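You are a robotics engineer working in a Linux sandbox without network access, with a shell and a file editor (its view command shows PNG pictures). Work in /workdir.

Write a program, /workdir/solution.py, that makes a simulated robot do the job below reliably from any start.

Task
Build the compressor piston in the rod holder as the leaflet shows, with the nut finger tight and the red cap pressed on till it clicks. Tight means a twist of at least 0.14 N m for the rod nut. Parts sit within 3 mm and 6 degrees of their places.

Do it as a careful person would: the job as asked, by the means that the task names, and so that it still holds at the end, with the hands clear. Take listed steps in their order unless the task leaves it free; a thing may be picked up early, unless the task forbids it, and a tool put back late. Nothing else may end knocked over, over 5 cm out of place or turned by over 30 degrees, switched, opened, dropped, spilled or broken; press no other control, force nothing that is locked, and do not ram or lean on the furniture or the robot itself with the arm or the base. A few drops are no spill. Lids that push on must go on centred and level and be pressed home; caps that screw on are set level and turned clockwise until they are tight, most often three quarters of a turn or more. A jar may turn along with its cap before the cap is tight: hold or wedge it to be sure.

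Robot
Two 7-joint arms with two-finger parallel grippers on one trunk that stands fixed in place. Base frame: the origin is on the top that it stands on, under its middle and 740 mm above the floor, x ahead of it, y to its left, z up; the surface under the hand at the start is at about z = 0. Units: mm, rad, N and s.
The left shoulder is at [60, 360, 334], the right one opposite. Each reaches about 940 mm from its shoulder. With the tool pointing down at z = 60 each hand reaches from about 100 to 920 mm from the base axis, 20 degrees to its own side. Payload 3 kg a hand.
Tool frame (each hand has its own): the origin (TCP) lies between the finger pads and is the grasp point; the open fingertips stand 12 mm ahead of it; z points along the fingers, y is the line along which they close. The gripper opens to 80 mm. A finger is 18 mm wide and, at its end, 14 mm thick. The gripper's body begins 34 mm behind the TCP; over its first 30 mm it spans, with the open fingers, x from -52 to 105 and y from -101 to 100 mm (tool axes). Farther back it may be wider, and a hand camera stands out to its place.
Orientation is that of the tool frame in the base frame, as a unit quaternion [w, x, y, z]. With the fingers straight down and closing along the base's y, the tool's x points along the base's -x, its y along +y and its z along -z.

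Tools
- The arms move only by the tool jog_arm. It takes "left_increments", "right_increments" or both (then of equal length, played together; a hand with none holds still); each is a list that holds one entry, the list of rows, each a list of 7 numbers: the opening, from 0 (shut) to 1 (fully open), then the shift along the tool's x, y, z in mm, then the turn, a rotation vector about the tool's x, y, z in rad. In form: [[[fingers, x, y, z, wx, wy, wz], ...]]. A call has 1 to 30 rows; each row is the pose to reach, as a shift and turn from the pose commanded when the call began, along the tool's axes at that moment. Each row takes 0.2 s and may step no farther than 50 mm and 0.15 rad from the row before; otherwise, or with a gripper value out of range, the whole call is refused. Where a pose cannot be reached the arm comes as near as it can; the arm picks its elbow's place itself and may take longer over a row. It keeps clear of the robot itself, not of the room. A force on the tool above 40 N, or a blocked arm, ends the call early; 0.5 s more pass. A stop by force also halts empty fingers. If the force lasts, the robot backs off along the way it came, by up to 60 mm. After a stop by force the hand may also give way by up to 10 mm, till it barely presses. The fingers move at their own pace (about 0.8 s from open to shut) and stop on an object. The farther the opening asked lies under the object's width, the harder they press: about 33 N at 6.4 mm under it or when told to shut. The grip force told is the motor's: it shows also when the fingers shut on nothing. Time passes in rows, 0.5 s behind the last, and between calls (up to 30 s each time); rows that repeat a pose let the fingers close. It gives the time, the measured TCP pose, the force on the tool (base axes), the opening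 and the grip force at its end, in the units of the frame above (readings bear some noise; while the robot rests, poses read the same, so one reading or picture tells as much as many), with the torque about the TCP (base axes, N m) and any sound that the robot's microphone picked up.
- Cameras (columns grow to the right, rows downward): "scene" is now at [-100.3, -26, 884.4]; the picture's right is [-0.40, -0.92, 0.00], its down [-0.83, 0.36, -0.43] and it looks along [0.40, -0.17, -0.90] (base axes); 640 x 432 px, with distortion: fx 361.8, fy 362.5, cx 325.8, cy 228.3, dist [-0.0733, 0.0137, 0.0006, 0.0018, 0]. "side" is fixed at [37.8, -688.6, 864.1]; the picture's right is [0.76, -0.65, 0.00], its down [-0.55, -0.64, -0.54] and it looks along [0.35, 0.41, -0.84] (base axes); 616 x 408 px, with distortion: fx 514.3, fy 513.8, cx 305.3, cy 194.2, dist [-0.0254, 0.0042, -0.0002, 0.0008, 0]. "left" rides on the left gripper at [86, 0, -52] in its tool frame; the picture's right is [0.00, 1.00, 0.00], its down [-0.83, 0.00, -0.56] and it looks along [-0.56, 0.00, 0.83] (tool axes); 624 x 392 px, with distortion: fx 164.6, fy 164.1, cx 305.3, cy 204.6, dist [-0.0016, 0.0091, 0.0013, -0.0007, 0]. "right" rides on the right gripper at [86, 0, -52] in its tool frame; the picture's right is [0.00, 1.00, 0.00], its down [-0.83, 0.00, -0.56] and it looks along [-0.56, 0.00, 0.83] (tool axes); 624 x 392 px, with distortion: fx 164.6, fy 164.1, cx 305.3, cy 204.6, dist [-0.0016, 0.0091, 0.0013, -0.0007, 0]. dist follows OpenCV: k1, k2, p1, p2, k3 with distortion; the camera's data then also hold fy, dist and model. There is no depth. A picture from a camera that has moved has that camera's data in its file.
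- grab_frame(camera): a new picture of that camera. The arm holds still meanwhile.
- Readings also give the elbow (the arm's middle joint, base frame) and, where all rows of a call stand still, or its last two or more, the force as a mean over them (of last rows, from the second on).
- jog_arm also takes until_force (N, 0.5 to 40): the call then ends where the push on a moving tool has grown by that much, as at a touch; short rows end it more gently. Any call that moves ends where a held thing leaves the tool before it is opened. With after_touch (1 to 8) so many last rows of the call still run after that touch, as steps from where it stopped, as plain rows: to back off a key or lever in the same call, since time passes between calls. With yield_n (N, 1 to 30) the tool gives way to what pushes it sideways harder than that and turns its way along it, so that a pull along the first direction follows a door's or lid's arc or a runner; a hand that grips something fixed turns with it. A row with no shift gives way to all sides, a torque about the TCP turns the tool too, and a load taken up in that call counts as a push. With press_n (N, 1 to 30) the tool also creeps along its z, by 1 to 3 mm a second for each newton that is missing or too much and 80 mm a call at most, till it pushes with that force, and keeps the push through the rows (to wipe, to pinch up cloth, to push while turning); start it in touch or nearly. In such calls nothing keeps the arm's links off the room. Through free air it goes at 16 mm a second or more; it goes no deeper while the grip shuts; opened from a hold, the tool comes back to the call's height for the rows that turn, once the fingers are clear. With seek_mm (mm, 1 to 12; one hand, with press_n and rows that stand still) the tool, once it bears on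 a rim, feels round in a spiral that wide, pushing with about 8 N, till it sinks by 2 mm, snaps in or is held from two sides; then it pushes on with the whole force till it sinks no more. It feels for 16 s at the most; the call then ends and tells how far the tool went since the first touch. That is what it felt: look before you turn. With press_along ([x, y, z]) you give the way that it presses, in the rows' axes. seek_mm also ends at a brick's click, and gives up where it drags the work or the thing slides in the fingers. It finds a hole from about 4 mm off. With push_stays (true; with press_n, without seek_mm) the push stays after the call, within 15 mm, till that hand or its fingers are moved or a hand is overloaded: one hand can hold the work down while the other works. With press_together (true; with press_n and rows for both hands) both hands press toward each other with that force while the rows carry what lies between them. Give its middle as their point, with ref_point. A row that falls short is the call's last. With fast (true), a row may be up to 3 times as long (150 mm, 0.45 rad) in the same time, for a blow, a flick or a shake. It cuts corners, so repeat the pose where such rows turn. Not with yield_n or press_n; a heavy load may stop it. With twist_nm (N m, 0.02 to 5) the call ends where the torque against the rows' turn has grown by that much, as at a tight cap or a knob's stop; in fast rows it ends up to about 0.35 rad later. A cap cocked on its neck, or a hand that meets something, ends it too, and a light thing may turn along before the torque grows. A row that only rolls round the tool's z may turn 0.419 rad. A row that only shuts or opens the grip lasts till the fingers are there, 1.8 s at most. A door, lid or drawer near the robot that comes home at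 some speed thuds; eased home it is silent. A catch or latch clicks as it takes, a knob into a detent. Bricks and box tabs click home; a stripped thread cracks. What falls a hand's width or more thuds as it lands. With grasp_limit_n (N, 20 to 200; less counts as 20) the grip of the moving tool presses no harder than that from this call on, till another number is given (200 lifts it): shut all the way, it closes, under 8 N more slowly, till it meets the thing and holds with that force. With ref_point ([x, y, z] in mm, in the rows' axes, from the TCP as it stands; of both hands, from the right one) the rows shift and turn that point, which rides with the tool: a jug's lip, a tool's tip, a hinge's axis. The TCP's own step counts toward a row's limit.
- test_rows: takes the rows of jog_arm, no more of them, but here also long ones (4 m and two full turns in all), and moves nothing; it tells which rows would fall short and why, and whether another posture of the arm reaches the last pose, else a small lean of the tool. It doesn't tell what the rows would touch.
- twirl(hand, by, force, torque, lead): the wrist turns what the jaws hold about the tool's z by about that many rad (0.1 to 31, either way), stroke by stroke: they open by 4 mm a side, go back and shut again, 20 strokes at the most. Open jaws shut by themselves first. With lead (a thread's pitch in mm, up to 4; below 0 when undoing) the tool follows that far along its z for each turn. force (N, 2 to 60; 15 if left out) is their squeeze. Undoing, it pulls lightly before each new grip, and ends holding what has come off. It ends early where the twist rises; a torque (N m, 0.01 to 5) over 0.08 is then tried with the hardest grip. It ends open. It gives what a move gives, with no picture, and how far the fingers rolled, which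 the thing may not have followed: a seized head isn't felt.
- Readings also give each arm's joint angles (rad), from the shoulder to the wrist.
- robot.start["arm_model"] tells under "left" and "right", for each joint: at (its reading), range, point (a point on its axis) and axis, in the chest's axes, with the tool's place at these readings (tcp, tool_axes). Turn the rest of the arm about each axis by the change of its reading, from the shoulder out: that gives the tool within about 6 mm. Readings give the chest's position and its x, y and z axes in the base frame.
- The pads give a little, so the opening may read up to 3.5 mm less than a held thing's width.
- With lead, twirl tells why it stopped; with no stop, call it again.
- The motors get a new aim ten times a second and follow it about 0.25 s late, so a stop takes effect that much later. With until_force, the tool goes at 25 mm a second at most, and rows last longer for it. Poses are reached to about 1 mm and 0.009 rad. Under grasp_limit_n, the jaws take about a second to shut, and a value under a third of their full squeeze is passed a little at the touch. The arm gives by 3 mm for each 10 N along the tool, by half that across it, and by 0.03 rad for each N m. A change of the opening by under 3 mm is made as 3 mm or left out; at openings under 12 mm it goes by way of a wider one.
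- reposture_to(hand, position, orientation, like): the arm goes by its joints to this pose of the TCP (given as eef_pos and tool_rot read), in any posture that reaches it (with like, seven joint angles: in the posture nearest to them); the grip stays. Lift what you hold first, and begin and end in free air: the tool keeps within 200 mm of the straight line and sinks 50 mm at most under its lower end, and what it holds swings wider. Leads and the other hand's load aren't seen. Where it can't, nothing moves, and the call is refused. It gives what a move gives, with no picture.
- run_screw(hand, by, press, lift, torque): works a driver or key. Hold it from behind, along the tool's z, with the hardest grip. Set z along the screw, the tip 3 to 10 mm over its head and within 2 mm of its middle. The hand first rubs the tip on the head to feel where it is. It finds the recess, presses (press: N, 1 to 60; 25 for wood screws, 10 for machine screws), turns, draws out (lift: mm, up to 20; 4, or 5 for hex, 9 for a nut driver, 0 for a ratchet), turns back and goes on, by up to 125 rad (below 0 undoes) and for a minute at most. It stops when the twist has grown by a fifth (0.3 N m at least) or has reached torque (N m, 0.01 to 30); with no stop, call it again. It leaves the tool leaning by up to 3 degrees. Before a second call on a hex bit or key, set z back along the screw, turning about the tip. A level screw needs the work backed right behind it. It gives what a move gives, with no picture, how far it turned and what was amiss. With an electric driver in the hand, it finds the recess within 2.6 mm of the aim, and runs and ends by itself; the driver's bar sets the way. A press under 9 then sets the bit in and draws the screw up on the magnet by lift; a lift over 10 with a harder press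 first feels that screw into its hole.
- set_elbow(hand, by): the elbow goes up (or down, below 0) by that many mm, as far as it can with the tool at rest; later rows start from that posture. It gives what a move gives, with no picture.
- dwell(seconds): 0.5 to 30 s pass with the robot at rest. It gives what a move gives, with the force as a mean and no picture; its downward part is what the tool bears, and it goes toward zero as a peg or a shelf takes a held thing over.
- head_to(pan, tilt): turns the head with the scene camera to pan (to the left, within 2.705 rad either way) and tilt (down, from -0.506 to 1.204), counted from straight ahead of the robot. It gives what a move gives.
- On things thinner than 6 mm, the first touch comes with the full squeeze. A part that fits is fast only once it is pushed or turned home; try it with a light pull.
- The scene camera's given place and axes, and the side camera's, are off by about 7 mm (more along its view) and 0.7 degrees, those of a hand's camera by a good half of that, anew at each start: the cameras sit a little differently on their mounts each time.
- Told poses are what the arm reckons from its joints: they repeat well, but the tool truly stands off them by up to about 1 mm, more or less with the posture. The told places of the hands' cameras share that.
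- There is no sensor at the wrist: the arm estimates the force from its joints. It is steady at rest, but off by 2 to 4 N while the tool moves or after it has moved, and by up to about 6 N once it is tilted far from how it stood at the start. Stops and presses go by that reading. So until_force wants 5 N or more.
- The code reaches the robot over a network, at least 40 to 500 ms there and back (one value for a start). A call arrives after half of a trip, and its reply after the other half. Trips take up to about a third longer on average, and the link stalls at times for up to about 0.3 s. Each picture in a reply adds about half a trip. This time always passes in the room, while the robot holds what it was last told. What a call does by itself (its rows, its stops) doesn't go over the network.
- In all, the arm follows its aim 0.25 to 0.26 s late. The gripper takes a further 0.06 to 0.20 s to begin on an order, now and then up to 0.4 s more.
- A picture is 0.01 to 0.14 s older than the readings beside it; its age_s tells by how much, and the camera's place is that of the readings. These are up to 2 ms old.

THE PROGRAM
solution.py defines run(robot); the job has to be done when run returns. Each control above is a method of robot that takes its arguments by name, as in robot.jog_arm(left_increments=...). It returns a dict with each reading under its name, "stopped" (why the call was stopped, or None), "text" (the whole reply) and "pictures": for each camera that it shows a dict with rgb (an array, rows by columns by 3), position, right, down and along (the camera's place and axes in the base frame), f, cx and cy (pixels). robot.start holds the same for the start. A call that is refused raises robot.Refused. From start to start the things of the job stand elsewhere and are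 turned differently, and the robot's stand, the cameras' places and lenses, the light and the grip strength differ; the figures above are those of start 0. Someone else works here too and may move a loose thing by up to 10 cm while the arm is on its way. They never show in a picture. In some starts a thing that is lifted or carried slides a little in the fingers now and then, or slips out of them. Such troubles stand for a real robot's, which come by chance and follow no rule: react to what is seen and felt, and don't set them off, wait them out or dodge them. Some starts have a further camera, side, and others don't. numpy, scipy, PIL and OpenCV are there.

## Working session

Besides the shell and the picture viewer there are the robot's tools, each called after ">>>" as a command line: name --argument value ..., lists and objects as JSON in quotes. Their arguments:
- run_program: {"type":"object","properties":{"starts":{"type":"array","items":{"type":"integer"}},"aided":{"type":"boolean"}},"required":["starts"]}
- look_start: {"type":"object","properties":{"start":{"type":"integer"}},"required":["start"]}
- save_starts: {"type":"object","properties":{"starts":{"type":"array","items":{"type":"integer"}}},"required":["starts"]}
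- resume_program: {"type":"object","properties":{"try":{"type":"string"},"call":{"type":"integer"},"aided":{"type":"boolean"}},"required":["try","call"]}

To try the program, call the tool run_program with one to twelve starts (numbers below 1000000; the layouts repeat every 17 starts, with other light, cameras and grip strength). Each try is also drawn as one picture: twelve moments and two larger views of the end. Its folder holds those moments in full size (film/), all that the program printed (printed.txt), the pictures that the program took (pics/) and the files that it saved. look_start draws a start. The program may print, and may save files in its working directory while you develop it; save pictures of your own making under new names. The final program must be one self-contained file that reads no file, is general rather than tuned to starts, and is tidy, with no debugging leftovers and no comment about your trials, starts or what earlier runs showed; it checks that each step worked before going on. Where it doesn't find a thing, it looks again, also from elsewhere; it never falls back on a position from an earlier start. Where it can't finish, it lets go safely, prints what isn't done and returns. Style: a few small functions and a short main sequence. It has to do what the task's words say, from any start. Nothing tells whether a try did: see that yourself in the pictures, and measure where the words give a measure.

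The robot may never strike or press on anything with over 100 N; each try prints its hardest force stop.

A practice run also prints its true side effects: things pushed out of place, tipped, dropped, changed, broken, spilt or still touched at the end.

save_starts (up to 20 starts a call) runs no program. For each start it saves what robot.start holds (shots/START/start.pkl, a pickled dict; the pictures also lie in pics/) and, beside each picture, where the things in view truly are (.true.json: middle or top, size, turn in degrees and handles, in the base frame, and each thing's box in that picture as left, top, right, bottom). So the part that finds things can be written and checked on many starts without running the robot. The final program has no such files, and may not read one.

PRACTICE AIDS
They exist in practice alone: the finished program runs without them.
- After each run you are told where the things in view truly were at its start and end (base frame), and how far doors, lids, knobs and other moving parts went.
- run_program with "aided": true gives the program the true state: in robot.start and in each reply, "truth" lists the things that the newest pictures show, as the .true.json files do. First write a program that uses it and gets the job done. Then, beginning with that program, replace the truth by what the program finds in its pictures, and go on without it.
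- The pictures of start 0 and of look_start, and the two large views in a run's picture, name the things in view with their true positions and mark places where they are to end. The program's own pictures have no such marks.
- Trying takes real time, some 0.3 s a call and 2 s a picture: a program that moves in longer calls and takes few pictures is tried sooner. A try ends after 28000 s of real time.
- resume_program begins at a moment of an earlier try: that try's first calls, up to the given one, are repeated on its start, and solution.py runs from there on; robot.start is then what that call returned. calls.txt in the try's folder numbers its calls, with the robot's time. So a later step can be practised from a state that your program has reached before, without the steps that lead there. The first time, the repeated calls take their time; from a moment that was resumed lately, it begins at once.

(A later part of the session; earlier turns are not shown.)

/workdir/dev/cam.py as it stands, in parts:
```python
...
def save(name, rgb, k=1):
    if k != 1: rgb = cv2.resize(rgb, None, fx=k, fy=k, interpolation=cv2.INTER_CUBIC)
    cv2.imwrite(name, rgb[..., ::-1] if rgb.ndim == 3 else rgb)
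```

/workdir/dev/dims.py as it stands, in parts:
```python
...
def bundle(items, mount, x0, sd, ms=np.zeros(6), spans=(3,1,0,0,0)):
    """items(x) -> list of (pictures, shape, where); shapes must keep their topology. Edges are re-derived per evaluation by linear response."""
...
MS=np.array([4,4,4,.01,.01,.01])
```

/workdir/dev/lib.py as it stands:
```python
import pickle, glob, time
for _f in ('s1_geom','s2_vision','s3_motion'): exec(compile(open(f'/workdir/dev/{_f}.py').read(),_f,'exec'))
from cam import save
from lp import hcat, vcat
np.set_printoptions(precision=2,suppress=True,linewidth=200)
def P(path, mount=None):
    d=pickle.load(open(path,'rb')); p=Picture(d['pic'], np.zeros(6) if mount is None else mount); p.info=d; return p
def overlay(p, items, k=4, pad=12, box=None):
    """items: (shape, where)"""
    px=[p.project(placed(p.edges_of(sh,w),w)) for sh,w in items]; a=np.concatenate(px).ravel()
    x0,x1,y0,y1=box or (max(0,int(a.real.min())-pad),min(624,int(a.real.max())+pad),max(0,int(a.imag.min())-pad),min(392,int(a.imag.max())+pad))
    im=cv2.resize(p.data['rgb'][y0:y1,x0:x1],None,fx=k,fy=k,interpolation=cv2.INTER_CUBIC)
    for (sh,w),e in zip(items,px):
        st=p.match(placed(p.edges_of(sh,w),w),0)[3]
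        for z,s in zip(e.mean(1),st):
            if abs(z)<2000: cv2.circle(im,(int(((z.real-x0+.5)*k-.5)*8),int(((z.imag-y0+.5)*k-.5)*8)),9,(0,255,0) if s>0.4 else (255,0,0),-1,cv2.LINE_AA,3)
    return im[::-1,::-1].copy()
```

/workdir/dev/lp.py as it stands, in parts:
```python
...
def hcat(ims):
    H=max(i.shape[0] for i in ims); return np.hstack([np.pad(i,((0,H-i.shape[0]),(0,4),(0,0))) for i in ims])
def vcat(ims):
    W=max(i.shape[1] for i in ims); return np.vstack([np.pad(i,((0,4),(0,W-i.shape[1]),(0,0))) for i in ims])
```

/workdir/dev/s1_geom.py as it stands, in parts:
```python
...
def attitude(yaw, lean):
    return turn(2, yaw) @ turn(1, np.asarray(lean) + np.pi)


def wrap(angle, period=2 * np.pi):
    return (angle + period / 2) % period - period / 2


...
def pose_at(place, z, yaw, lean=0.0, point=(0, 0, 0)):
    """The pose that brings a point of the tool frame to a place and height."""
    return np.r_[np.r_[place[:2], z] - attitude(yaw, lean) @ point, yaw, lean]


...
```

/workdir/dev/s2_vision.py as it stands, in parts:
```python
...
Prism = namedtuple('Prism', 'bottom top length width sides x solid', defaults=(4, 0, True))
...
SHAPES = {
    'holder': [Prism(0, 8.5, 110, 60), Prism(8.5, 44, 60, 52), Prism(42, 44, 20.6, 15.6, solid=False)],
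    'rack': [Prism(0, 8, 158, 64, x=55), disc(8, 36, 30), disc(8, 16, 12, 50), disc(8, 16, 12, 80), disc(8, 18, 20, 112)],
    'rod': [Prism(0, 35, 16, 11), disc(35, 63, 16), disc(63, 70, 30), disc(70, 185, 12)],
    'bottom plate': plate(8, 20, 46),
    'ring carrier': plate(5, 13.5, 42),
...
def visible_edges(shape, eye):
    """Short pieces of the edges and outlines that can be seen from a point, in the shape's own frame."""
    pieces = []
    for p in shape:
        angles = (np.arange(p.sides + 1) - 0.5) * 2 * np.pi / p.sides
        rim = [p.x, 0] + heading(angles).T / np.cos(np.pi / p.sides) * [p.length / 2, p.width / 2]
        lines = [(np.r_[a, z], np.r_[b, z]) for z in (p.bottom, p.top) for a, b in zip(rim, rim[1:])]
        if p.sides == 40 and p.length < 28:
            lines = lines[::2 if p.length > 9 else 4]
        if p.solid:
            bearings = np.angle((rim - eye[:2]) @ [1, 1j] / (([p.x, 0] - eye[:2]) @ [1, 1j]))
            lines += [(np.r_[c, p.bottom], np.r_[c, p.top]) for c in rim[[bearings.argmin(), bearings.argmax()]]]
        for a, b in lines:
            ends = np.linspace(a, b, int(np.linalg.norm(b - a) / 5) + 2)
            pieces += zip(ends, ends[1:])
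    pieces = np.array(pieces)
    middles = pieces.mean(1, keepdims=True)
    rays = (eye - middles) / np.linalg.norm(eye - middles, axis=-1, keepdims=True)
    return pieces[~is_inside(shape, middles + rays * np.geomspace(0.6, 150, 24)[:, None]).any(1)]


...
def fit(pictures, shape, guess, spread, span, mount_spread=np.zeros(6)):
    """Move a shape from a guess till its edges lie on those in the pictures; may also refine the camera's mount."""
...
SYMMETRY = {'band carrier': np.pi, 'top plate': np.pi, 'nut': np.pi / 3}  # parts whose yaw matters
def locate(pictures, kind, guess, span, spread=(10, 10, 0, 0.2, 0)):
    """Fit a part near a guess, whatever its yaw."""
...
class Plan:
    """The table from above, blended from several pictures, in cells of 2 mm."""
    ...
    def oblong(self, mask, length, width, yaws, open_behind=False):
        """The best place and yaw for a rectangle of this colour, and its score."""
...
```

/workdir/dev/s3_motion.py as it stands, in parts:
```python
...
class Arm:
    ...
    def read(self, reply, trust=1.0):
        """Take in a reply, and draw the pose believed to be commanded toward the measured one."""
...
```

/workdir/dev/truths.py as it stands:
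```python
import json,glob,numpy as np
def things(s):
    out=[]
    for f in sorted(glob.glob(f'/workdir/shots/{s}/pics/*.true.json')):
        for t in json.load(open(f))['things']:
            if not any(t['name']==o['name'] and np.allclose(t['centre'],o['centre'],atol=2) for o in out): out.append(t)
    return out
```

>>> run_program --starts '[34,35,41,42,50]' --aided true

```text
start 34: the program ran to its end; ended at 147 s after 92 calls; force stops 0; side effects: none; picture: runs/021_start34/film.png
truly, at the start (base frame, mm): piston rod middle [528.0, 51.0, 103.0], turned -88.0 degrees; bottom plate middle [250.0, -138.0, 10.0], turned -68.0 degrees; rider band middle [255.0, -507.0, 6.0], turned -111.0 degrees; ring carrier middle [222.0, -47.0, 7.0], turned -96.0 degrees; scraper ring middle [389.0, -435.0, 4.0], turned -71.0 degrees; ring carrier middle [178.0, 35.0, 7.0], turned -78.0 degrees; sealing ring middle [179.0, -260.0, 4.0], turned -81.0 degrees; ring carrier middle [282.0, 39.0, 7.0], turned -114.0 degrees; sealing ring middle [213.0, -360.0, 4.0], turned -95.0 degrees; band carrier middle [369.0, 21.0, 9.0], turned -79.0 degrees; rider band middle [390.0, -526.0, 6.0], turned -98.0 degrees; dowel pin middle [529.0, 1.0, 21.0], turned -88.0 degrees; dowel pin middle [531.0, -29.0, 21.0], turned -88.0 degrees; top plate middle [336.0, 162.0, 5.0], turned -111.0 degrees; rod washer middle [532.0, -61.0, 20.0], turned -88.0 degrees; rod nut middle [269.0, -215.0, 6.0], turned -104.0 degrees
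truly, at the end (base frame, mm): piston rod middle [528.0, 51.0, 103.0], turned -88.0 degrees; bottom plate middle [250.0, -138.0, 10.0], turned -68.0 degrees; rider band middle [255.0, -507.0, 6.0], turned -111.0 degrees; ring carrier middle [222.0, -47.0, 7.0], turned -96.0 degrees; scraper ring middle [389.0, -435.0, 4.0], turned -71.0 degrees; ring carrier middle [178.0, 35.0, 7.0], turned -78.0 degrees; sealing ring middle [179.0, -260.0, 4.0], turned -81.0 degrees; ring carrier middle [282.0, 39.0, 7.0], turned -114.0 degrees; sealing ring middle [213.0, -360.0, 4.0], turned -95.0 degrees; band carrier middle [369.0, 21.0, 9.0], turned -79.0 degrees; rider band middle [390.0, -526.0, 6.0], turned -98.0 degrees; dowel pin middle [529.0, 1.0, 21.0], turned -88.0 degrees; dowel pin middle [531.0, -29.0, 21.0], turned -88.0 degrees; top plate middle [336.0, 162.0, 5.0], turned -111.0 degrees; rod washer middle [532.0, -61.0, 20.0], turned -88.0 degrees; rod nut middle [269.0, -215.0, 6.0], turned -104.0 degrees
robot time 146.5 calls 92 cpu 7

start 35: the program ran to its end; ended at 143 s after 98 calls; force stops 0; side effects: none; picture: runs/021_start35/film.png
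truly, at the start (base frame, mm): piston rod middle [481.0, 404.0, 103.0], turned -61.0 degrees; bottom plate middle [251.0, 248.0, 10.0], turned -88.0 degrees; rider band middle [142.0, -72.0, 6.0], turned -95.0 degrees; ring carrier middle [291.0, 350.0, 7.0], turned -61.0 degrees; scraper ring middle [406.0, 19.0, 4.0], turned -87.0 degrees; ring carrier middle [303.0, 433.0, 7.0], turned -93.0 degrees; sealing ring middle [203.0, 141.0, 4.0], turned -66.0 degrees; ring carrier middle [212.0, 501.0, 7.0], turned -78.0 degrees; sealing ring middle [231.0, 21.0, 4.0], turned -83.0 degrees; band carrier middle [384.0, 335.0, 9.0], turned -99.0 degrees; rider band middle [350.0, -76.0, 6.0], turned -99.0 degrees; dowel pin middle [505.0, 360.0, 21.0], turned -61.0 degrees; dowel pin middle [519.0, 334.0, 21.0], turned -61.0 degrees; top plate middle [306.0, 511.0, 5.0], turned -95.0 degrees; rod washer middle [534.0, 306.0, 20.0], turned -61.0 degrees; rod nut middle [357.0, 138.0, 6.0], turned -88.0 degrees
truly, at the end (base frame, mm): piston rod middle [481.0, 404.0, 103.0], turned -61.0 degrees; bottom plate middle [251.0, 248.0, 10.0], turned -88.0 degrees; rider band middle [142.0, -72.0, 6.0], turned -95.0 degrees; ring carrier middle [291.0, 350.0, 7.0], turned -61.0 degrees; scraper ring middle [406.0, 19.0, 4.0], turned -87.0 degrees; ring carrier middle [303.0, 433.0, 7.0], turned -93.0 degrees; sealing ring middle [203.0, 141.0, 4.0], turned -66.0 degrees; ring carrier middle [212.0, 501.0, 7.0], turned -78.0 degrees; sealing ring middle [231.0, 21.0, 4.0], turned -83.0 degrees; band carrier middle [384.0, 335.0, 9.0], turned -99.0 degrees; rider band middle [350.0, -76.0, 6.0], turned -99.0 degrees; dowel pin middle [519.0, 334.0, 21.0], turned -61.0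 degrees; top plate middle [306.0, 511.0, 5.0], turned -95.0 degrees; rod washer middle [534.0, 306.0, 20.0], turned -61.0 degrees; rod nut middle [357.0, 138.0, 6.0], turned -88.0 degrees; thread cap middle [412.0, 95.0, 7.0], turned -102.0 degrees
robot time 143.0 calls 98 cpu 7

start 41: the program ran to its end; ended at 150 s after 87 calls; force stops 0; side effects: none; picture: runs/021_start41/film.png
truly, at the start (base frame, mm): piston rod middle [490.0, 357.0, 103.0], turned -108.0 degrees; bottom plate middle [347.0, 352.0, 10.0], turned -89.0 degrees; rider band middle [200.0, -101.0, 6.0], turned -67.0 degrees; ring carrier middle [169.0, 271.0, 7.0], turned -53.0 degrees; scraper ring middle [366.0, 12.0, 4.0], turned -85.0 degrees; ring carrier middle [187.0, 366.0, 7.0], turned -128.0 degrees; sealing ring middle [183.0, 170.0, 4.0], turned -60.0 degrees; ring carrier middle [178.0, 483.0, 7.0], turned -108.0 degrees; sealing ring middle [271.0, 18.0, 4.0], turned -86.0 degrees; band carrier middle [415.0, 469.0, 9.0], turned -77.0 degrees; rider band middle [329.0, -85.0, 6.0], turned -96.0 degrees; dowel pin middle [474.0, 309.0, 21.0], turned -108.0 degrees; dowel pin middle [465.0, 281.0, 21.0], turned -108.0 degrees; top plate middle [343.0, 561.0, 5.0], turned -93.0 degrees; rod washer middle [455.0, 250.0, 20.0], turned -108.0 degrees; rod nut middle [268.0, 156.0, 6.0], turned -55.0 degrees
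truly, at the end (base frame, mm): piston rod middle [490.0, 357.0, 103.0], turned -108.0 degrees; bottom plate middle [347.0, 352.0, 10.0], turned -89.0 degrees; rider band middle [200.0, -101.0, 6.0], turned -67.0 degrees; ring carrier middle [169.0, 271.0, 7.0], turned -53.0 degrees; scraper ring middle [366.0, 12.0, 4.0], turned -85.0 degrees; ring carrier middle [187.0, 366.0, 7.0], turned -128.0 degrees; sealing ring middle [183.0, 170.0, 4.0], turned -60.0 degrees; ring carrier middle [178.0, 483.0, 7.0], turned -108.0 degrees; sealing ring middle [271.0, 18.0, 4.0], turned -86.0 degrees; band carrier middle [415.0, 469.0, 9.0], turned -77.0 degrees; rider band middle [329.0, -85.0, 6.0], turned -96.0 degrees; top plate middle [343.0, 561.0, 5.0], turned -93.0 degrees; rod washer middle [455.0, 250.0, 20.0], turned -108.0 degrees; rod nut middle [268.0, 156.0, 6.0], turned -55.0 degrees; thread cap middle [294.0, 219.0, 7.0], turned -105.0 degrees; setting block middle [474.0, 307.0, 18.0], turned -108.0 degrees
robot time 149.5 calls 87 cpu 7

start 42: the program crashed; ended at 77 s after 51 calls; force stops 0; side effects: none; picture: runs/021_start42/film.png
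truly, at the start (base frame, mm): piston rod middle [474.0, 389.0, 103.0], turned -96.0 degrees; bottom plate middle [257.0, 240.0, 10.0], turned -112.0 degrees; rider band middle [151.0, -23.0, 6.0], turned -105.0 degrees; ring carrier middle [178.0, 219.0, 7.0], turned -93.0 degrees; scraper ring middle [368.0, -7.0, 4.0], turned -109.0 degrees; ring carrier middle [222.0, 389.0, 7.0], turned -112.0 degrees; sealing ring middle [180.0, 107.0, 4.0], turned -98.0 degrees; sealing ring middle [260.0, 23.0, 4.0], turned -67.0 degrees; band carrier middle [319.0, 382.0, 9.0], turned -64.0 degrees; rider band middle [259.0, -103.0, 6.0], turned -67.0 degrees; dowel pin middle [470.0, 339.0, 21.0], turned -96.0 degrees; dowel pin middle [467.0, 309.0, 21.0], turned -96.0 degrees; top plate middle [390.0, 506.0, 5.0], turned -59.0 degrees; rod washer middle [464.0, 277.0, 20.0], turned -96.0 degrees; rod nut middle [260.0, 116.0, 6.0], turned -118.0 degrees; thread cap middle [326.0, 72.0, 7.0], turned -59.0 degrees
truly, at the end (base frame, mm): piston rod middle [474.0, 389.0, 103.0], turned -96.0 degrees; bottom plate middle [257.0, 240.0, 10.0], turned -112.0 degrees; rider band middle [151.0, -23.0, 6.0], turned -105.0 degrees; ring carrier middle [178.0, 219.0, 7.0], turned -93.0 degrees; scraper ring middle [368.0, -7.0, 4.0], turned -109.0 degrees; ring carrier middle [222.0, 389.0, 7.0], turned -112.0 degrees; sealing ring middle [180.0, 107.0, 4.0], turned -98.0 degrees; ring carrier middle [125.0, 466.0, 7.0], turned -103.0 degrees; sealing ring middle [260.0, 23.0, 4.0], turned -67.0 degrees; band carrier middle [319.0, 382.0, 9.0], turned -64.0 degrees; rider band middle [259.0, -103.0, 6.0], turned -67.0 degrees; top plate middle [390.0, 506.0, 5.0], turned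 -59.0 degrees; rod washer middle [464.0, 277.0, 20.0], turned -96.0 degrees; rod nut middle [260.0, 116.0, 6.0], turned -118.0 degrees; thread cap middle [326.0, 72.0, 7.0], turned -59.0 degrees; setting block middle [469.0, 337.0, 18.0], turned -96.0 degrees
Traceback (most recent call last):
  File "solution.py", line 547, in run
    _run(_LOG)
    ~~~~^^^^^^
  File "solution.py", line 506, in run
    got = arm.approach([[pose_at(xy, z, a, lean, pt)] for a in YAWS], blocks); note(k, xy, got); look()
  File "solution.py", line 450, in approach
    raise Trouble('the hand could not be raised')
<run_path>.Trouble: the hand could not be raised

start 50: the program ran to its end; ended at 133 s after 94 calls; force stops 0; side effects: none; picture: runs/021_start50/film.png
truly, at the start (base frame, mm): piston rod middle [513.0, 340.0, 103.0], turned -99.0 degrees; bottom plate middle [368.0, 343.0, 10.0], turned -70.0 degrees; rider band middle [145.0, -30.0, 6.0], turned -65.0 degrees; ring carrier middle [226.0, 244.0, 7.0], turned -105.0 degrees; scraper ring middle [389.0, 12.0, 4.0], turned -97.0 degrees; ring carrier middle [276.0, 393.0, 7.0], turned -121.0 degrees; sealing ring middle [263.0, 97.0, 4.0], turned -61.0 degrees; ring carrier middle [118.0, 463.0, 7.0], turned -93.0 degrees; sealing ring middle [176.0, 92.0, 4.0], turned -85.0 degrees; band carrier middle [405.0, 427.0, 9.0], turned -97.0 degrees; rider band middle [337.0, -96.0, 6.0], turned -107.0 degrees; dowel pin middle [505.0, 290.0, 21.0], turned -99.0 degrees; dowel pin middle [501.0, 261.0, 21.0], turned -99.0 degrees; top plate middle [330.0, 538.0, 5.0], turned -80.0 degrees; rod washer middle [495.0, 229.0, 20.0], turned -99.0 degrees; rod nut middle [305.0, 167.0, 6.0], turned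 -79.0 degrees
truly, at the end (base frame, mm): piston rod middle [513.0, 340.0, 103.0], turned -99.0 degrees; bottom plate middle [368.0, 343.0, 10.0], turned -70.0 degrees; rider band middle [145.0, -30.0, 6.0], turned -65.0 degrees; ring carrier middle [226.0, 244.0, 7.0], turned -105.0 degrees; scraper ring middle [389.0, 12.0, 4.0], turned -97.0 degrees; ring carrier middle [276.0, 393.0, 7.0], turned -121.0 degrees; sealing ring middle [263.0, 97.0, 4.0], turned -61.0 degrees; ring carrier middle [118.0, 463.0, 7.0], turned -93.0 degrees; sealing ring middle [176.0, 92.0, 4.0], turned -85.0 degrees; band carrier middle [405.0, 427.0, 9.0], turned -97.0 degrees; rider band middle [337.0, -96.0, 6.0], turned -107.0 degrees; dowel pin middle [505.0, 290.0, 21.0], turned -99.0 degrees; dowel pin middle [501.0, 261.0, 21.0], turned -99.0 degrees; top plate middle [330.0, 538.0, 5.0], turned -80.0 degrees; rod washer middle [495.0, 229.0, 20.0], turned -99.0 degrees; rod nut middle [305.0, 167.0, 6.0], turned -79.0 degrees
robot time 132.7 calls 94 cpu 7
```

```bash
cd /workdir; for s in 34 35 41 42 50; do echo == $s; grep -nE "None|reposture|short|reach|REFUSED" runs/021_start$s/log.txt | cut -c1-330; done; tail -9 runs/021_start42/log.txt | cut -c1-300; grep -E "^holder|^calib|^rack" runs/021_start35/log.txt
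```

```text
== 34
26:27 reposture_to r approach/go_home t 48.7 p [498.6, -272.0, 424.5] w 80.2 F [0.0, -0.8, -1.1] q [0.18, -0.35, 0.01, 2.2, 0.0, 1.31, -0.2] {'like': [0.2, -0.35, 0.0, 2.2, 0.0, 1.3, -0.2]} 
36:37 reposture_to r approach/go_home t 66.5 p [498.3, -271.4, 424.4] w 39.9 F [0.7, 0.0, -0.5] q [0.19, -0.35, 0.01, 2.2, 0.0, 1.3, -0.2] {'like': [0.2, -0.35, 0.0, 2.2, 0.0, 1.3, -0.2]} 
37:rack None
85:85 reposture_to r approach/go_home t 136.4 p [498.5, -271.2, 424.7] w 80.2 F [-0.2, -0.8, -2.2] q [0.18, -0.35, 0.02, 2.2, 0.01, 1.3, -0.21] {'like': [0.2, -0.35, 0.0, 2.2, 0.0, 1.3, -0.2]} 
86:sealing ring [184.0, -262.0] None
88:87 reposture_to r approach/go_home t 137.9 p [498.4, -271.4, 424.8] w 80.2 F [-0.2, -1.0, -2.0] q [0.18, -0.35, 0.02, 2.2, 0.01, 1.3, -0.21] {'like': [0.2, -0.35, 0.0, 2.2, 0.0, 1.3, -0.2]} 
89:nut [272.0, -218.0] None
== 35
27:28 reposture_to l approach/go_home t 46.0 p [498.4, 271.2, 424.5] w 80.0 F [-0.2, -1.3, -0.8] q [0.19, -0.35, 0.01, 2.2, 0.0, 1.3, -0.21] {'like': [0.2, -0.35, 0.0, 2.2, 0.0, 1.3, -0.2]} 
38:39 reposture_to l approach/go_home t 63.5 p [498.2, 270.4, 424.2] w 40.0 F [-0.4, 1.9, 0.0] q [0.19, -0.35, 0.01, 2.2, 0.0, 1.3, -0.21] {'like': [0.2, -0.35, 0.0, 2.2, 0.0, 1.3, -0.2]} 
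39:rack None
== 41
26:27 reposture_to l approach/go_home t 50.3 p [498.4, 270.8, 424.4] w 80.1 F [-1.0, -0.9, -0.2] q [0.19, -0.35, 0.01, 2.2, 0.01, 1.3, -0.21] {'like': [0.2, -0.35, 0.0, 2.2, 0.0, 1.3, -0.2]} 
36:37 reposture_to l approach/go_home t 69.1 p [497.7, 272.2, 424.7] w 40.0 F [0.1, 1.4, 0.8] q [0.2, -0.35, 0.0, 2.2, 0.0, 1.3, -0.2] {'like': [0.2, -0.35, 0.0, 2.2, 0.0, 1.3, -0.2]} 
37:rack None
39:39 reposture_to l approach/go_home t 71.5 p [498.3, 270.9, 424.4] w 40.0 F [0.2, 1.4, 0.5] q [0.2, -0.35, 0.0, 2.2, 0.0, 1.3, -0.2] {'like': [0.2, -0.35, 0.0, 2.2, 0.0, 1.3, -0.2]} 
40:plate [168.0, 272.0] None
42:41 reposture_to l approach/go_home t 73.1 p [498.3, 270.9, 424.5] w 40.0 F [0.0, 1.3, 0.7] q [0.2, -0.35, 0.0, 2.2, 0.0, 1.3, -0.2] {'like': [0.2, -0.35, 0.0, 2.2, 0.0, 1.3, -0.2]} 
43:plate [184.0, 366.0] None
70:68 reposture_to l approach/go_home t 117.8 p [498.4, 270.7, 425.0] w 80.1 F [0.4, 2.1, 1.1] q [0.2, -0.35, 0.0, 2.2, 0.0, 1.3, -0.2] {'like': [0.2, -0.35, 0.0, 2.2, 0.0, 1.3, -0.2]} 
84:82 reposture_to l approach/go_home t 142.1 p [498.9, 271.7, 425.2] w 80.1 F [-1.8, -2.4, -1.9] q [0.21, -0.35, -0.01, 2.2, 0.0, 1.31, -0.2] {'like': [0.2, -0.35, 0.0, 2.2, 0.0, 1.3, -0.2]} 
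85:nut [266.0, 156.0] None
== 42
27:28 reposture_to l approach/go_home t 47.2 p [498.2, 271.6, 424.6] w 80.1 F [-1.2, -0.1, -1.2] q [0.19, -0.35, 0.01, 2.2, 0.0, 1.3, -0.2] {'like': [0.2, -0.35, 0.0, 2.2, 0.0, 1.3, -0.2]} 
37:38 reposture_to l approach/go_home t 63.0 p [498.5, 270.7, 425.0] w 40.0 F [1.9, 2.5, -1.4] q [0.19, -0.35, 0.01, 2.2, 0.0, 1.3, -0.2] {'like': [0.2, -0.35, 0.0, 2.2, 0.0, 1.3, -0.2]} 
38:rack None
51:51 jog_arm l approach/rise t 77.4 p [196.5, 382.0, 68.5] w 80.1 F [2.7, 0.4, -0.2] q [-0.02, -0.02, -0.08, 3.03, -0.09, 0.85, -0.02]  left hand out of reach, approached as far as the arm can: row 1 (row 1: joint 4 at its end (1 is at the shoulder); short by 38.0 mm and 0.0 rad)
== 50
21:22 test_rows {} left hand would fall short: row 14, 15 (row 14: joint 5, 6 at its end (1 is at the shoulder); short by 2.0 mm and 0.175 rad; another posture of the arm reaches the last pose)
22:23 test_rows {} left hand would fall short: row 14, 15 (row 14: joint 5, 6 at its end (1 is at the shoulder); short by 3.0 mm and 0.175 rad; another posture of the arm reaches the last pose)
29:30 reposture_to l approach/go_home t 45.0 p [498.5, 271.2, 425.4] w 80.0 F [-0.6, 0.7, -0.4] q [0.19, -0.35, 0.01, 2.2, 0.0, 1.3, -0.21] {'like': [0.2, -0.35, 0.0, 2.2, 0.0, 1.3, -0.2]} 
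39:40 reposture_to l approach/go_home t 60.6 p [498.2, 271.4, 424.7] w 40.0 F [-0.8, 0.7, 0.2] q [0.2, -0.35, 0.0, 2.2, 0.0, 1.3, -0.2] {'like': [0.2, -0.35, 0.0, 2.2, 0.0, 1.3, -0.2]} 
40:rack None
74:74 reposture_to l approach/go_home t 101.8 p [498.5, 270.8, 425.1] w 80.0 F [-1.1, 0.5, 0.2] q [0.2, -0.35, 0.0, 2.2, -0.0, 1.3, -0.2] {'like': [0.2, -0.35, 0.0, 2.2, 0.0, 1.3, -0.2]} 
75:plate [118.0, 462.0] None
90:89 reposture_to l approach/go_home t 126.5 p [498.6, 271.1, 424.6] w 80.0 F [-1.3, 0.7, 0.7] q [0.18, -0.35, 0.01, 2.2, 0.0, 1.3, -0.2] {'like': [0.2, -0.35, 0.0, 2.2, 0.0, 1.3, -0.2]} 
91:nut [304.0, 166.0] None
43 jog_arm l  t 69.2 p [161.8, 238.2, 68.8] w 80.1 F [1.8, -1.7, 0.3] q [0.44, 0.01, 0.4, 2.97, 0.04, 0.87, 0.02]  
44 PIC 
45 jog_arm l approach/rise t 71.2 p [161.8, 238.2, 255.1] w 80.1 F [1.1, 2.5, 1.0] q [0.52, -0.69, 0.32, 2.87, 0.15, 1.66, -0.13]  
47 jog_arm l approach t 74.8 p [229.3, 381.8, 68.5] w 80.1 F [0.6, 2.9, 0.1] q [-0.01, 0.03, -0.07, 2.94, -0.07, 0.88, -0.02]  
plate [228.0, 382.0] [[229.18, 382.0, 68.55, 0.0, 0.72]]
48 PIC 
49 jog_arm l  t 76.4 p [196.5, 382.1, 68.5] w 80.1 F [2.6, 0.3, -0.1] q [-0.02, -0.02, -0.08, 3.03, -0.09, 0.85, -0.02]  
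50 PIC 
51 jog_arm l approach/rise t 77.4 p [196.5, 382.0, 68.5] w 80.1 F [2.7, 0.4, -0.2] q [-0.02, -0.02, -0.08, 3.03, -0.09, 0.85, -0.02]  left hand out of reach, approached as far as the arm can: row 1 (row 1: joint 4 at its end (1 is at the shoulder); short by 38.0 mm and 0.0 rad)
holder [362.0, 218.0, 0.0, -1.58, 0.0] rack 0.7099999785423279 [510.0, 354.0, 0.0, -1.04, 0.0] leaflet 0.5699999928474426 [516.0, -2.0, 0.0, -1.71, 0.0]
calib [[362.79, 218.0, 74.33, 0.0, 0.72]]
calib [[422.0, 157.21, 164.33, -1.57, 0.72]]
calib [[400.84, 208.41, 74.33, 1.31, 0.72]]
calib [[375.98, 270.16, 98.0, -1.83, 0.0]]
rack [[447.71, 381.28, 215.0, 0.53, 0.0]]
rack None
```

```bash
cd /workdir; cat > /tmp/t.py <<'E'
import numpy as np
K={}; exec('import numpy as np\n'+open('dev/kin.py').read(),K)
from lib import *
G=(-8,0,11); other=np.array([-0.14, -0.52, -0.71, 2.2, -0.34, 1.37, 0.1])
for xy in ((118,463),(125,466),(169,271),(187,366),(178,219),(176,441),(222,389)):
  for lean in (41,50,60):
    out=[]
    for yaw in range(-180,180,20):
        best=(-9,-9)
        p=pose_at(xy,8,np.radians(yaw),np.radians(lean),G); q=K['postures']('left',p[:3],attitude(*p[3:]))
        if len(q):
            m=K['margin'](q); g=K['robot_gap']('left',q,other); ok=g>5
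            if ok.any(): k=np.where(ok,m,-9).argmax(); best=(m[k],g[k]); 
            if best[0]>0.08: out.append(f'{yaw}:{best[0]:.2f}/{best[1]:.0f}')
    print(xy,lean,' '.join(out))
E
dev/py /tmp/t.py; grep -h "^1[0-9]* reposture\|^[0-9]* reposture" runs/010_start0/log.txt | cut -c1-200 | head
```

```text
(118, 463) 41 20:0.09/6 40:0.13/8 60:0.13/6 80:0.12/8
(118, 463) 50 20:0.20/8 40:0.23/24 60:0.25/25 80:0.24/25 100:0.19/9
(118, 463) 60 20:0.32/10 40:0.35/27 60:0.36/43 80:0.35/28 100:0.33/11
(125, 466) 41 20:0.11/13 40:0.14/14 60:0.15/12 80:0.13/14 100:0.10/11
(125, 466) 50 20:0.22/15 40:0.24/32 60:0.26/32 80:0.26/29 100:0.21/13
(125, 466) 60 20:0.34/17 40:0.36/34 60:0.38/48 80:0.37/32 100:0.34/15
(169, 271) 41 -80:0.15/26 -60:0.19/31 -40:0.18/29 -20:0.17/30 0:0.14/27 20:0.08/6
(169, 271) 50 -100:0.20/14 -80:0.25/28 -60:0.29/45 -40:0.29/48 -20:0.28/46 0:0.23/29 20:0.18/15
(169, 271) 60 -100:0.32/15 -80:0.38/30 -60:0.41/47 -40:0.41/63 -20:0.39/48 0:0.35/5 20:0.31/13
(187, 366) 41 -40:0.09/12 -20:0.13/17 0:0.15/15 20:0.14/16 40:0.11/16
(187, 366) 50 -40:0.23/14 -20:0.25/31 0:0.26/34 20:0.26/35 40:0.22/19
(187, 366) 60 -40:0.34/16 -20:0.37/33 0:0.38/18 20:0.38/38 40:0.35/21 60:0.30/5
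(178, 219) 41 -120:0.15/31 -100:0.23/60 -80:0.28/76 -60:0.30/72 -40:0.29/72 -20:0.26/76 0:0.20/60 20:0.14/25 40:0.16/6
(178, 219) 50 -120:0.25/6 -100:0.34/53 -80:0.38/78 -60:0.41/91 -40:0.40/91 -20:0.35/78 0:0.29/62 20:0.22/38 40:0.13/9
(178, 219) 60 -100:0.45/40 -80:0.50/76 -60:0.51/95 -40:0.51/97 -20:0.46/80 0:0.42/19 20:0.35/7 40:0.24/11
(176, 441) 41 -20:0.10/16 0:0.15/32 20:0.18/30 40:0.20/29 60:0.18/32 80:0.14/21
(176, 441) 50 -20:0.21/18 0:0.27/34 20:0.29/49 40:0.31/49 60:0.28/42 80:0.25/25 100:0.18/12
(176, 441) 60 -20:0.34/20 0:0.39/36 20:0.41/53 40:0.41/61 60:0.40/44 80:0.36/28 100:0.30/13
(222, 389) 41 -60:0.10/16 -40:0.17/42 -20:0.22/57 0:0.24/53 20:0.25/53 40:0.23/48 60:0.18/32 80:0.11/13
(222, 389) 50 -60:0.19/22 -40:0.28/43 -20:0.34/59 0:0.35/72 20:0.36/72 40:0.33/59 60:0.29/44 80:0.21/23
(222, 389) 60 -60:0.31/28 -40:0.41/45 -20:0.46/61 0:0.47/78 20:0.46/79 40:0.45/62 60:0.40/46 80:0.32/28
1 reposture_to r t 86.2 p [255.8, -507.4, 253.5] w 80.0 0.1 F [-0.6, 2.9, 0.2] T [-0.25, -0.05, 0.15] q [-0.19, -0.37, -0.41, 2.63, -0.14, 1.58, 0.05] {'like': [-0.18, -0.37, -0.42, 2.63, -0.14, 1.58,
17 reposture_to r t 103.3 p [359.6, -178.1, 253.3] w 55.0 33.0 F [1.2, 1.6, -0.4] T [-0.12, 0.09, -0.12] q [-0.16, -0.3, 0.94, 2.51, -0.3, 1.32, -0.73] {'like': [-0.2, -0.32, 0.97, 2.51, -0.28, 1.31, 
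30 reposture_to r t 119.0 p [222.5, -46.1, 253.6] w 80.0 0.0 F [0.6, 2.9, -1.5] T [-0.2, 0.19, 0.0] q [-0.18, -0.07, 1.25, 2.29, 0.06, 1.59, -0.02] {'like': [-0.16, -0.06, 1.23, 2.29, 0.06, 1.59, -0.0
40 reposture_to r t 130.6 p [360.4, -178.9, 253.5] w 40.8 33.0 F [-0.2, 3.1, -1.9] T [-0.37, 0.09, 0.02] q [-0.22, -0.33, 0.99, 2.51, -0.27, 1.3, -0.75] {'like': [-0.2, -0.32, 0.97, 2.51, -0.28, 1.31,
53 reposture_to r t 146.6 p [388.7, -436.4, 253.3] w 79.8 0.0 F [0.9, 2.4, 0.9] T [-0.13, 0.06, 0.02] q [-0.51, -0.31, -0.03, 2.65, 0.62, 1.28, 0.71] {'like': [-0.52, -0.31, -0.01, 2.65, 0.63, 1.28, 0
63 reposture_to r t 159.2 p [359.8, -178.9, 253.8] w 54.8 33.1 F [0.7, 0.7, -2.0] T [-0.09, 0.03, -0.13] q [-0.16, -0.3, 0.94, 2.51, -0.3, 1.32, -0.73] {'like': [-0.2, -0.32, 0.97, 2.51, -0.28, 1.31, 
76 reposture_to r t 175.1 p [178.6, 36.4, 253.2] w 79.8 0.1 F [-0.3, 3.6, 0.5] T [-0.22, 0.01, 0.13] q [-0.08, 0.74, 1.48, 2.07, -0.38, 1.71, 0.66] {'like': [-0.09, 0.8, 1.5, 2.07, -0.41, 1.73, 0.71]}
86 reposture_to r t 187.0 p [359.4, -178.7, 253.4] w 41.0 33.0 F [1.4, 2.7, -0.9] T [-0.19, 0.1, -0.23] q [-0.91, 0.76, 1.84, 2.42, -0.9, 1.85, -0.11] {'like': [-0.9, 0.78, 1.84, 2.42, -0.91, 1.86, -0
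99 reposture_to r t 202.4 p [180.0, -260.1, 253.7] w 80.0 0.1 F [0.8, 3.9, -0.9] T [-0.26, 0.25, 0.35] q [-2.2, 0.81, 2.61, 2.92, -0.05, 1.61, 0.53] {'like': [-2.29, 0.77, 2.71, 2.92, 0.0, 1.61, 0.46]
109 reposture_to r t 214.4 p [359.8, -179.0, 253.9] w 55.0 32.9 F [1.0, 2.3, -1.9] T [-0.38, 0.03, -0.14] q [-1.42, 0.28, 2.25, 2.48, -0.63, 1.51, -0.4] {'like': [-1.51, 0.25, 2.32, 2.48, -0.61, 1.49,
```

```bash
cd /workdir; cat > /tmp/t.py <<'E'
from dims import *
from truths import things
M={}
for s in (34,35,41,42,50):
    fs=sorted(glob.glob(f'runs/021_start{s}/p0*.pkl')); m=np.zeros(6); ps=[P(f,m) for f in fs[:9]]
    pl=Plan(ps[:3],ps[1].origin[1]); _,h=pl.oblong('holder',110,60,np.arange(-np.pi,0,0.06)); t=time.time()
    H=ps[3:7]
    f=fit(H,SHAPES['holder'],h,[10,10,0,.05,0],14,MS); print(s,f.where[:2],np.degrees(f.where[3]).round(2),'share %.2f'%f.share,m[:3],np.degrees(m[3:]),'t %.1f'%(time.time()-t))
    print('   per view',[ (fit([p],SHAPES['holder'],f.where,[3,3,3,.05,0],2).where-f.where)[:3] for p in H])
    hs=lambda x:[Prism(0,x[3],x[4],x[5]),Prism(x[3],x[6],x[7],x[8]),Prism(x[6]-2,x[6],x[9],x[10],solid=False)]
    x=bundle(lambda x:[(H,hs(x),[x[0],x[1],0,x[2],0])],m,[*f.where[:2],f.where[3],8.5,110,60,44,60,52,20.6,15.6],[2,2,.05]+[2]*8,MS,spans=(1,0,0)); print('   ',x,m[:3],np.degrees(m[3:]))
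    if s==35: ims=[overlay(p,[(hs(x),np.array([x[0],x[1],0,x[2],0]))],k=3) for p in H]
save('v/a.png',hcat(ims))
E
dev/py /tmp/t.py
```

```text
34 [ 359.79 -180.51] -90.04 share 0.47 [ 0.71 -3.09  0.79] [ 0.15  0.35 -0.28] t 0.3
   per view [array([ 0.82, -0.13, -1.47]), array([0.25, 0.  , 1.26]), array([-0.05, -0.18,  0.38]), array([-0.01,  0.79, -1.06])]
    [ 360.3  -180.83   -1.57    8.95  108.37   59.43   43.07   59.61   51.46   20.33   13.66] [ 0.15 -2.64  2.59] [ 0.21  0.46 -0.35]
35 [360.23 220.39] -90.9 share 0.50 [ 2.07 -2.84  1.5 ] [ 0.03 -0.01  0.25] t 0.1
   per view [array([-0.47, -0.16,  0.89]), array([0.25, 0.12, 1.46]), array([-0.45,  0.08, -0.22]), array([-0.15, -0.07, -0.4 ])]
    [359.81 220.29  -1.59   8.14 108.89  60.9   43.07  60.02  51.86  20.4   15.45] [ 2.72 -3.44  3.11] [-0.28 -0.25  0.29]
41 [360.72 219.93] -90.78 share 0.46 [-2.72  1.28  5.9 ] [0.77 0.2  0.78] t 0.2
   per view [array([ 0.13, -0.49,  0.34]), array([0.81, 0.84, 4.04]), array([-0.44, -0.1 ,  0.47]), array([-0.33,  0.17,  0.17])]
    [360.64 219.58  -1.58   8.36 108.88  59.71  43.62  59.84  51.38  20.06  15.42] [-2.74  1.71  7.9 ] [0.72 0.15 0.51]
42 [359.53 219.5 ] -89.5 share 0.36 [ 2.32  1.37 -7.05] [ 0.14  0.32 -1.1 ] t 0.2
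   per view [array([-0.66,  0.2 ,  2.49]), array([-0.43,  0.11, -1.2 ]), array([ 0.45,  0.71, -2.61]), array([-0.03, -0.49, -0.38])]
    [359.47 220.29  -1.57   9.24 108.59  61.69  44.36  59.8   52.84  17.12  12.18] [ 3.94  2.25 -8.68] [ 0.46  0.06 -0.18]
50 [360.35 220.68] -91.04 share 0.44 [-0.27  1.18  1.46] [ 0.55 -0.21  1.17] t 0.2
   per view [array([ 0.23, -0.08, -0.39]), array([0.74, 0.53, 4.  ]), array([-0.99, -0.15,  0.33]), array([-0.3 , -0.4 , -0.54])]
    [360.49 220.6   -1.59   9.04 109.03  59.26  43.99  59.93  51.31  19.3   13.98] [0.09 1.89 2.49] [ 0.62 -0.34  1.13]
```

View /workdir/v/a.png

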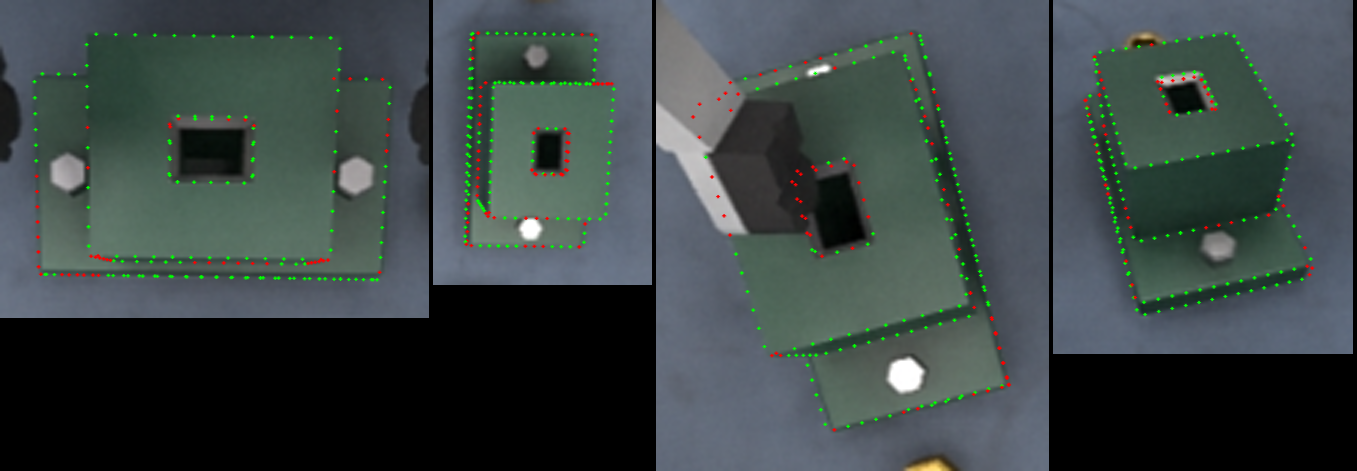

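```bash
cd /workdir; python - <<'E'
s=open('dev/s2_vision.py').read()
s=s.replace("Prism(0, 8.5, 110, 60), Prism(8.5, 44, 60, 52), Prism(42, 44, 20.6, 15.6, solid=False)],","Prism(0, 8.5, 109, 60), Prism(8.5, 44, 60, 52), Prism(42, 44, 20.5, 15.6, solid=False),\n               Prism(10, 42, 16.5, 11.6, solid=False)],")
s=s.replace("""        lines = [(np.r_[a, z], np.r_[b, z]) for z in (p.bottom, p.top) for a, b in zip(rim, rim[1:])]
""","""        levels = (p.bottom, p.top) if p.solid or p.bottom == 0 else (p.top,)
        lines = [(np.r_[a, z], np.r_[b, z]) for z in levels for a, b in zip(rim, rim[1:])]
""")
open('dev/s2_vision.py','w').write(s)
E
cat > dev/ds.py <<'E'
from dims import *
from truths import things
def load21(s):
    fs=sorted(glob.glob(f'/workdir/runs/021_start{s}/p0*.pkl')); m=np.zeros(6); ps=[P(f,m) for f in fs]
    pl=Plan(ps[:3],ps[1].origin[1]); _,h=pl.oblong('holder',110,60,np.arange(-2,-1,0.06))
    f=fit(ps[:7],SHAPES['holder'],h,[10,10,0,.05,0],14,MS)
    T=things(s%17)
    for p in ps:
        for t in p.info['truth'] or []:
            if not any(t['name']==o['name'] and np.allclose(t['centre'],o['centre'],atol=2) for o in T): T.append(t)
    return ps,m,f,T
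PL=['bottom plate','ring carrier','band carrier','top plate']
NAME={'rod nut':'nut','thread cap':'cap'}
E
cat > /tmp/t.py <<'E'
from ds import *
ims=[]
for s in (34,35,41,42,50):
    ps,m,f,T=load21(s); print(s,f.where[:2],np.degrees(f.where[3]).round(2),'share %.2f'%f.share,m[:3],np.degrees(m[3:]))
    for t in T:
        k=NAME.get(t['name'],t['name'])
        if k not in PL: continue
        xy=np.array(t['centre'][:2]); near=[p for p in ps[9:] if np.hypot(*(p.origin[:2]-xy))<72 and p.origin[2]<200 and np.hypot(*(p.info['p'][:2]-xy))<45]
        g=np.r_[xy+[2,-2],0,0,0]; out=f'  {k:13s}'
        for name,pp in [('sv',[min(ps[:3],key=lambda p:abs(p.origin[1]-xy[1]))])]+[(f'c{i}',[p]) for i,p in enumerate(near[:2])]:
            R=[locate(pp,c,g,8 if name!='sv' else 3) for c in PL]; b=int(np.argmax([r.score for r in R])); r=R[PL.index(k)]
            out+=f' | {name} {"ok " if PL[b]==k else "BAD"}'+' '.join('%3.0f'%r.score for r in R)
            if name!='sv':
                out+=' sh %.2f e %4.1f %4.1f'%(r.share,*(r.where[:2]-xy))+(' y%3.0f'%wrap(np.degrees(r.where[3])-t['yaw'],180) if k in SYMMETRY else '     ')
                if s in (35,41) and (k!='ring carrier' or len(ims)%8 in (2,3)): ims.append(overlay(pp[0],[(SHAPES[k],r.where)],k=3,pad=5))
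        print(out)
save('v/a.png',vcat([hcat(ims[i:i+8]) for i in range(0,len(ims),8)]))
E
dev/py /tmp/t.py
```

```text
34 [ 359.8  -180.24] -90.31 share 0.50 [ 1.82 -2.8   1.45] [0.07 0.12 0.16]
  bottom plate  | sv BAD 13  37  13   5 | c0 ok  26   8  19   3 sh 0.49 e  0.2  0.1      | c1 BAD 19   1  19   3 sh 0.44 e -0.1 -0.4     
  ring carrier  | sv ok  34  35  35  23 | c0 ok   2  32  12  11 sh 0.52 e  0.2 -0.2      | c1 ok   1  30   2   3 sh 0.50 e  0.1 -0.3     
  ring carrier  | sv ok  30  38  32  19 | c0 ok   7  41  15  15 sh 0.58 e -0.4 -0.4      | c1 ok   7  31   3   4 sh 0.50 e -0.4 -0.5     
  ring carrier  | sv BAD 36  26  31  39 | c0 ok   7  45  17  15 sh 0.61 e -1.0 -0.4      | c1 ok   4  25   3   1 sh 0.47 e -0.5 -0.5     
  band carrier  | sv BAD 39  46  39  39 | c0 BAD 18  34  32   7 sh 0.49 e -1.0 -0.8 y  1 | c1 ok  13  15  26  -3 sh 0.46 e -0.6 -1.1 y  0
  top plate     | sv ok  21  19  23  30 | c0 ok  10  12  12  18 sh 0.46 e -0.4  0.1 y  1 | c1 ok  -5   3  -6  24 sh 0.51 e -0.9  0.0 y  0
35 [360.06 220.2 ] -90.47 share 0.50 [ 1.33 -2.31  2.07] [ 0.06  0.08 -0.33]
  bottom plate  | sv BAD 18  40  15  11 | c0 ok  31  24  31   6 sh 0.52 e -0.0  1.0      | c1 ok  22   2  21   3 sh 0.46 e  0.0  0.9     
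  ring carrier  | sv BAD 43  30  38  34 | c0 ok  14  51  21  16 sh 0.66 e  0.4  0.4      | c1 ok   2  40   9   6 sh 0.56 e  0.6  0.2     
  ring carrier  | sv BAD 31  32  26  40 | c0 ok   9  44  18  16 sh 0.61 e  0.6  0.0      | c1 ok   2  30   3   3 sh 0.50 e  0.8  0.1     
  ring carrier  | sv ok  35  36  35  25 | c0 ok   8  40  14  17 sh 0.58 e  0.6 -0.1      | c1 ok   4  23   4   2 sh 0.46 e  1.3  0.2     
  band carrier  | sv BAD 31  36  35  13 | c0 ok  29  27  38  15 sh 0.52 e -0.5 -0.2 y -1 | c1 ok  11  22  29   7 sh 0.48 e -0.6 -0.5 y  0
  top plate     | sv ok  34  28  39  51 | c0 ok   6  10  11  22 sh 0.49 e  1.2  0.4 y -0 | c1 ok  -3  -7  -4  25 sh 0.51 e  0.3  0.1 y -0
41 [360.39 219.41] -90.26 share 0.48 [-3.43  0.47  7.56] [0.26 0.29 0.25]
  bottom plate  | sv BAD 25  40  19  19 | c0 ok  29  14  19   3 sh 0.50 e  0.1 -0.4      | c1 ok  16  -1  13  -0 sh 0.41 e  0.1 -0.5     
  ring carrier  | sv ok  15  36  15  10
  ring carrier  | sv ok  23  36  26  16
  ring carrier  | sv ok  23  41  25  16 | c0 ok   9  42  11  17 sh 0.59 e -0.1 -1.4      | c1 ok  -2  21  -7  -4 sh 0.44 e -0.3 -1.4     
  band carrier  | sv ok  37  37  37  33 | c0 ok  24  32  38   9 sh 0.53 e -0.7 -1.2 y  1 | c1 ok  11  13  24  -2 sh 0.44 e -0.3 -1.4 y -0
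  top plate     | sv ok  19  20  18  28 | c0 ok  10  14  10  25 sh 0.52 e -0.1 -1.0 y  1 | c1 ok  -2  -1  -5  21 sh 0.48 e -0.1 -1.7 y  0
42 [360.06 220.23] -90.15 share 0.38 [ 2.94  2.45 -8.4 ] [ 0.58  0.43 -0.05]
  bottom plate  | sv BAD 26  41  24   6
  ring carrier  | sv ok  28  35  27  24 | c0 ok  15  35  12  19 sh 0.56 e -0.7  0.2      | c1 ok   2  24   6   4 sh 0.46 e -0.2 -0.2     
  ring carrier  | sv BAD 39  34  39  31 | c0 ok  24  46  26  24 sh 0.63 e -0.5 -0.8      | c1 ok   2  21   8   7 sh 0.44 e  0.2 -0.6     
  ring carrier  | sv ok  23  42  23  16
  band carrier  | sv BAD 50  50  48  40
  top plate     | sv ok  40  29  43  48
50 [360.03 219.97] -89.71 share 0.43 [-2.91  0.75  2.28] [0.16 0.39 0.38]
  bottom plate  | sv BAD 24  36  21   2 | c0 ok  20  14  17   5 sh 0.44 e -0.6 -0.1      | c1 ok  12  -5  11  -5 sh 0.38 e  0.1  0.0     
  ring carrier  | sv BAD 41  36  38  34 | c0 ok  21  43  21  26 sh 0.60 e -1.1 -0.1      | c1 ok  -1  19   2  -1 sh 0.42 e  0.1 -0.8     
  ring carrier  | sv BAD 38  31  31  36 | c0 ok  20  45  19  24 sh 0.61 e -0.7  0.2      | c1 ok   2  20   4   2 sh 0.43 e  0.6  0.3     
  band carrier  | sv BAD 52  50  51  39 | c0 ok  24  25  26  17 sh 0.45 e -0.6 -0.2 y 34 | c1 ok   6  12  17   1 sh 0.41 e -0.7 -0.0 y -1
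  top plate     | sv ok  45  33  47  51 | c0 ok   6   7   7  26 sh 0.52 e  0.2 -0.0 y -1 | c1 ok  -6  -8  -9  26 sh 0.52 e -0.1 -0.3 y -0
  ring carrier  | sv ok  26  40  24  10
```

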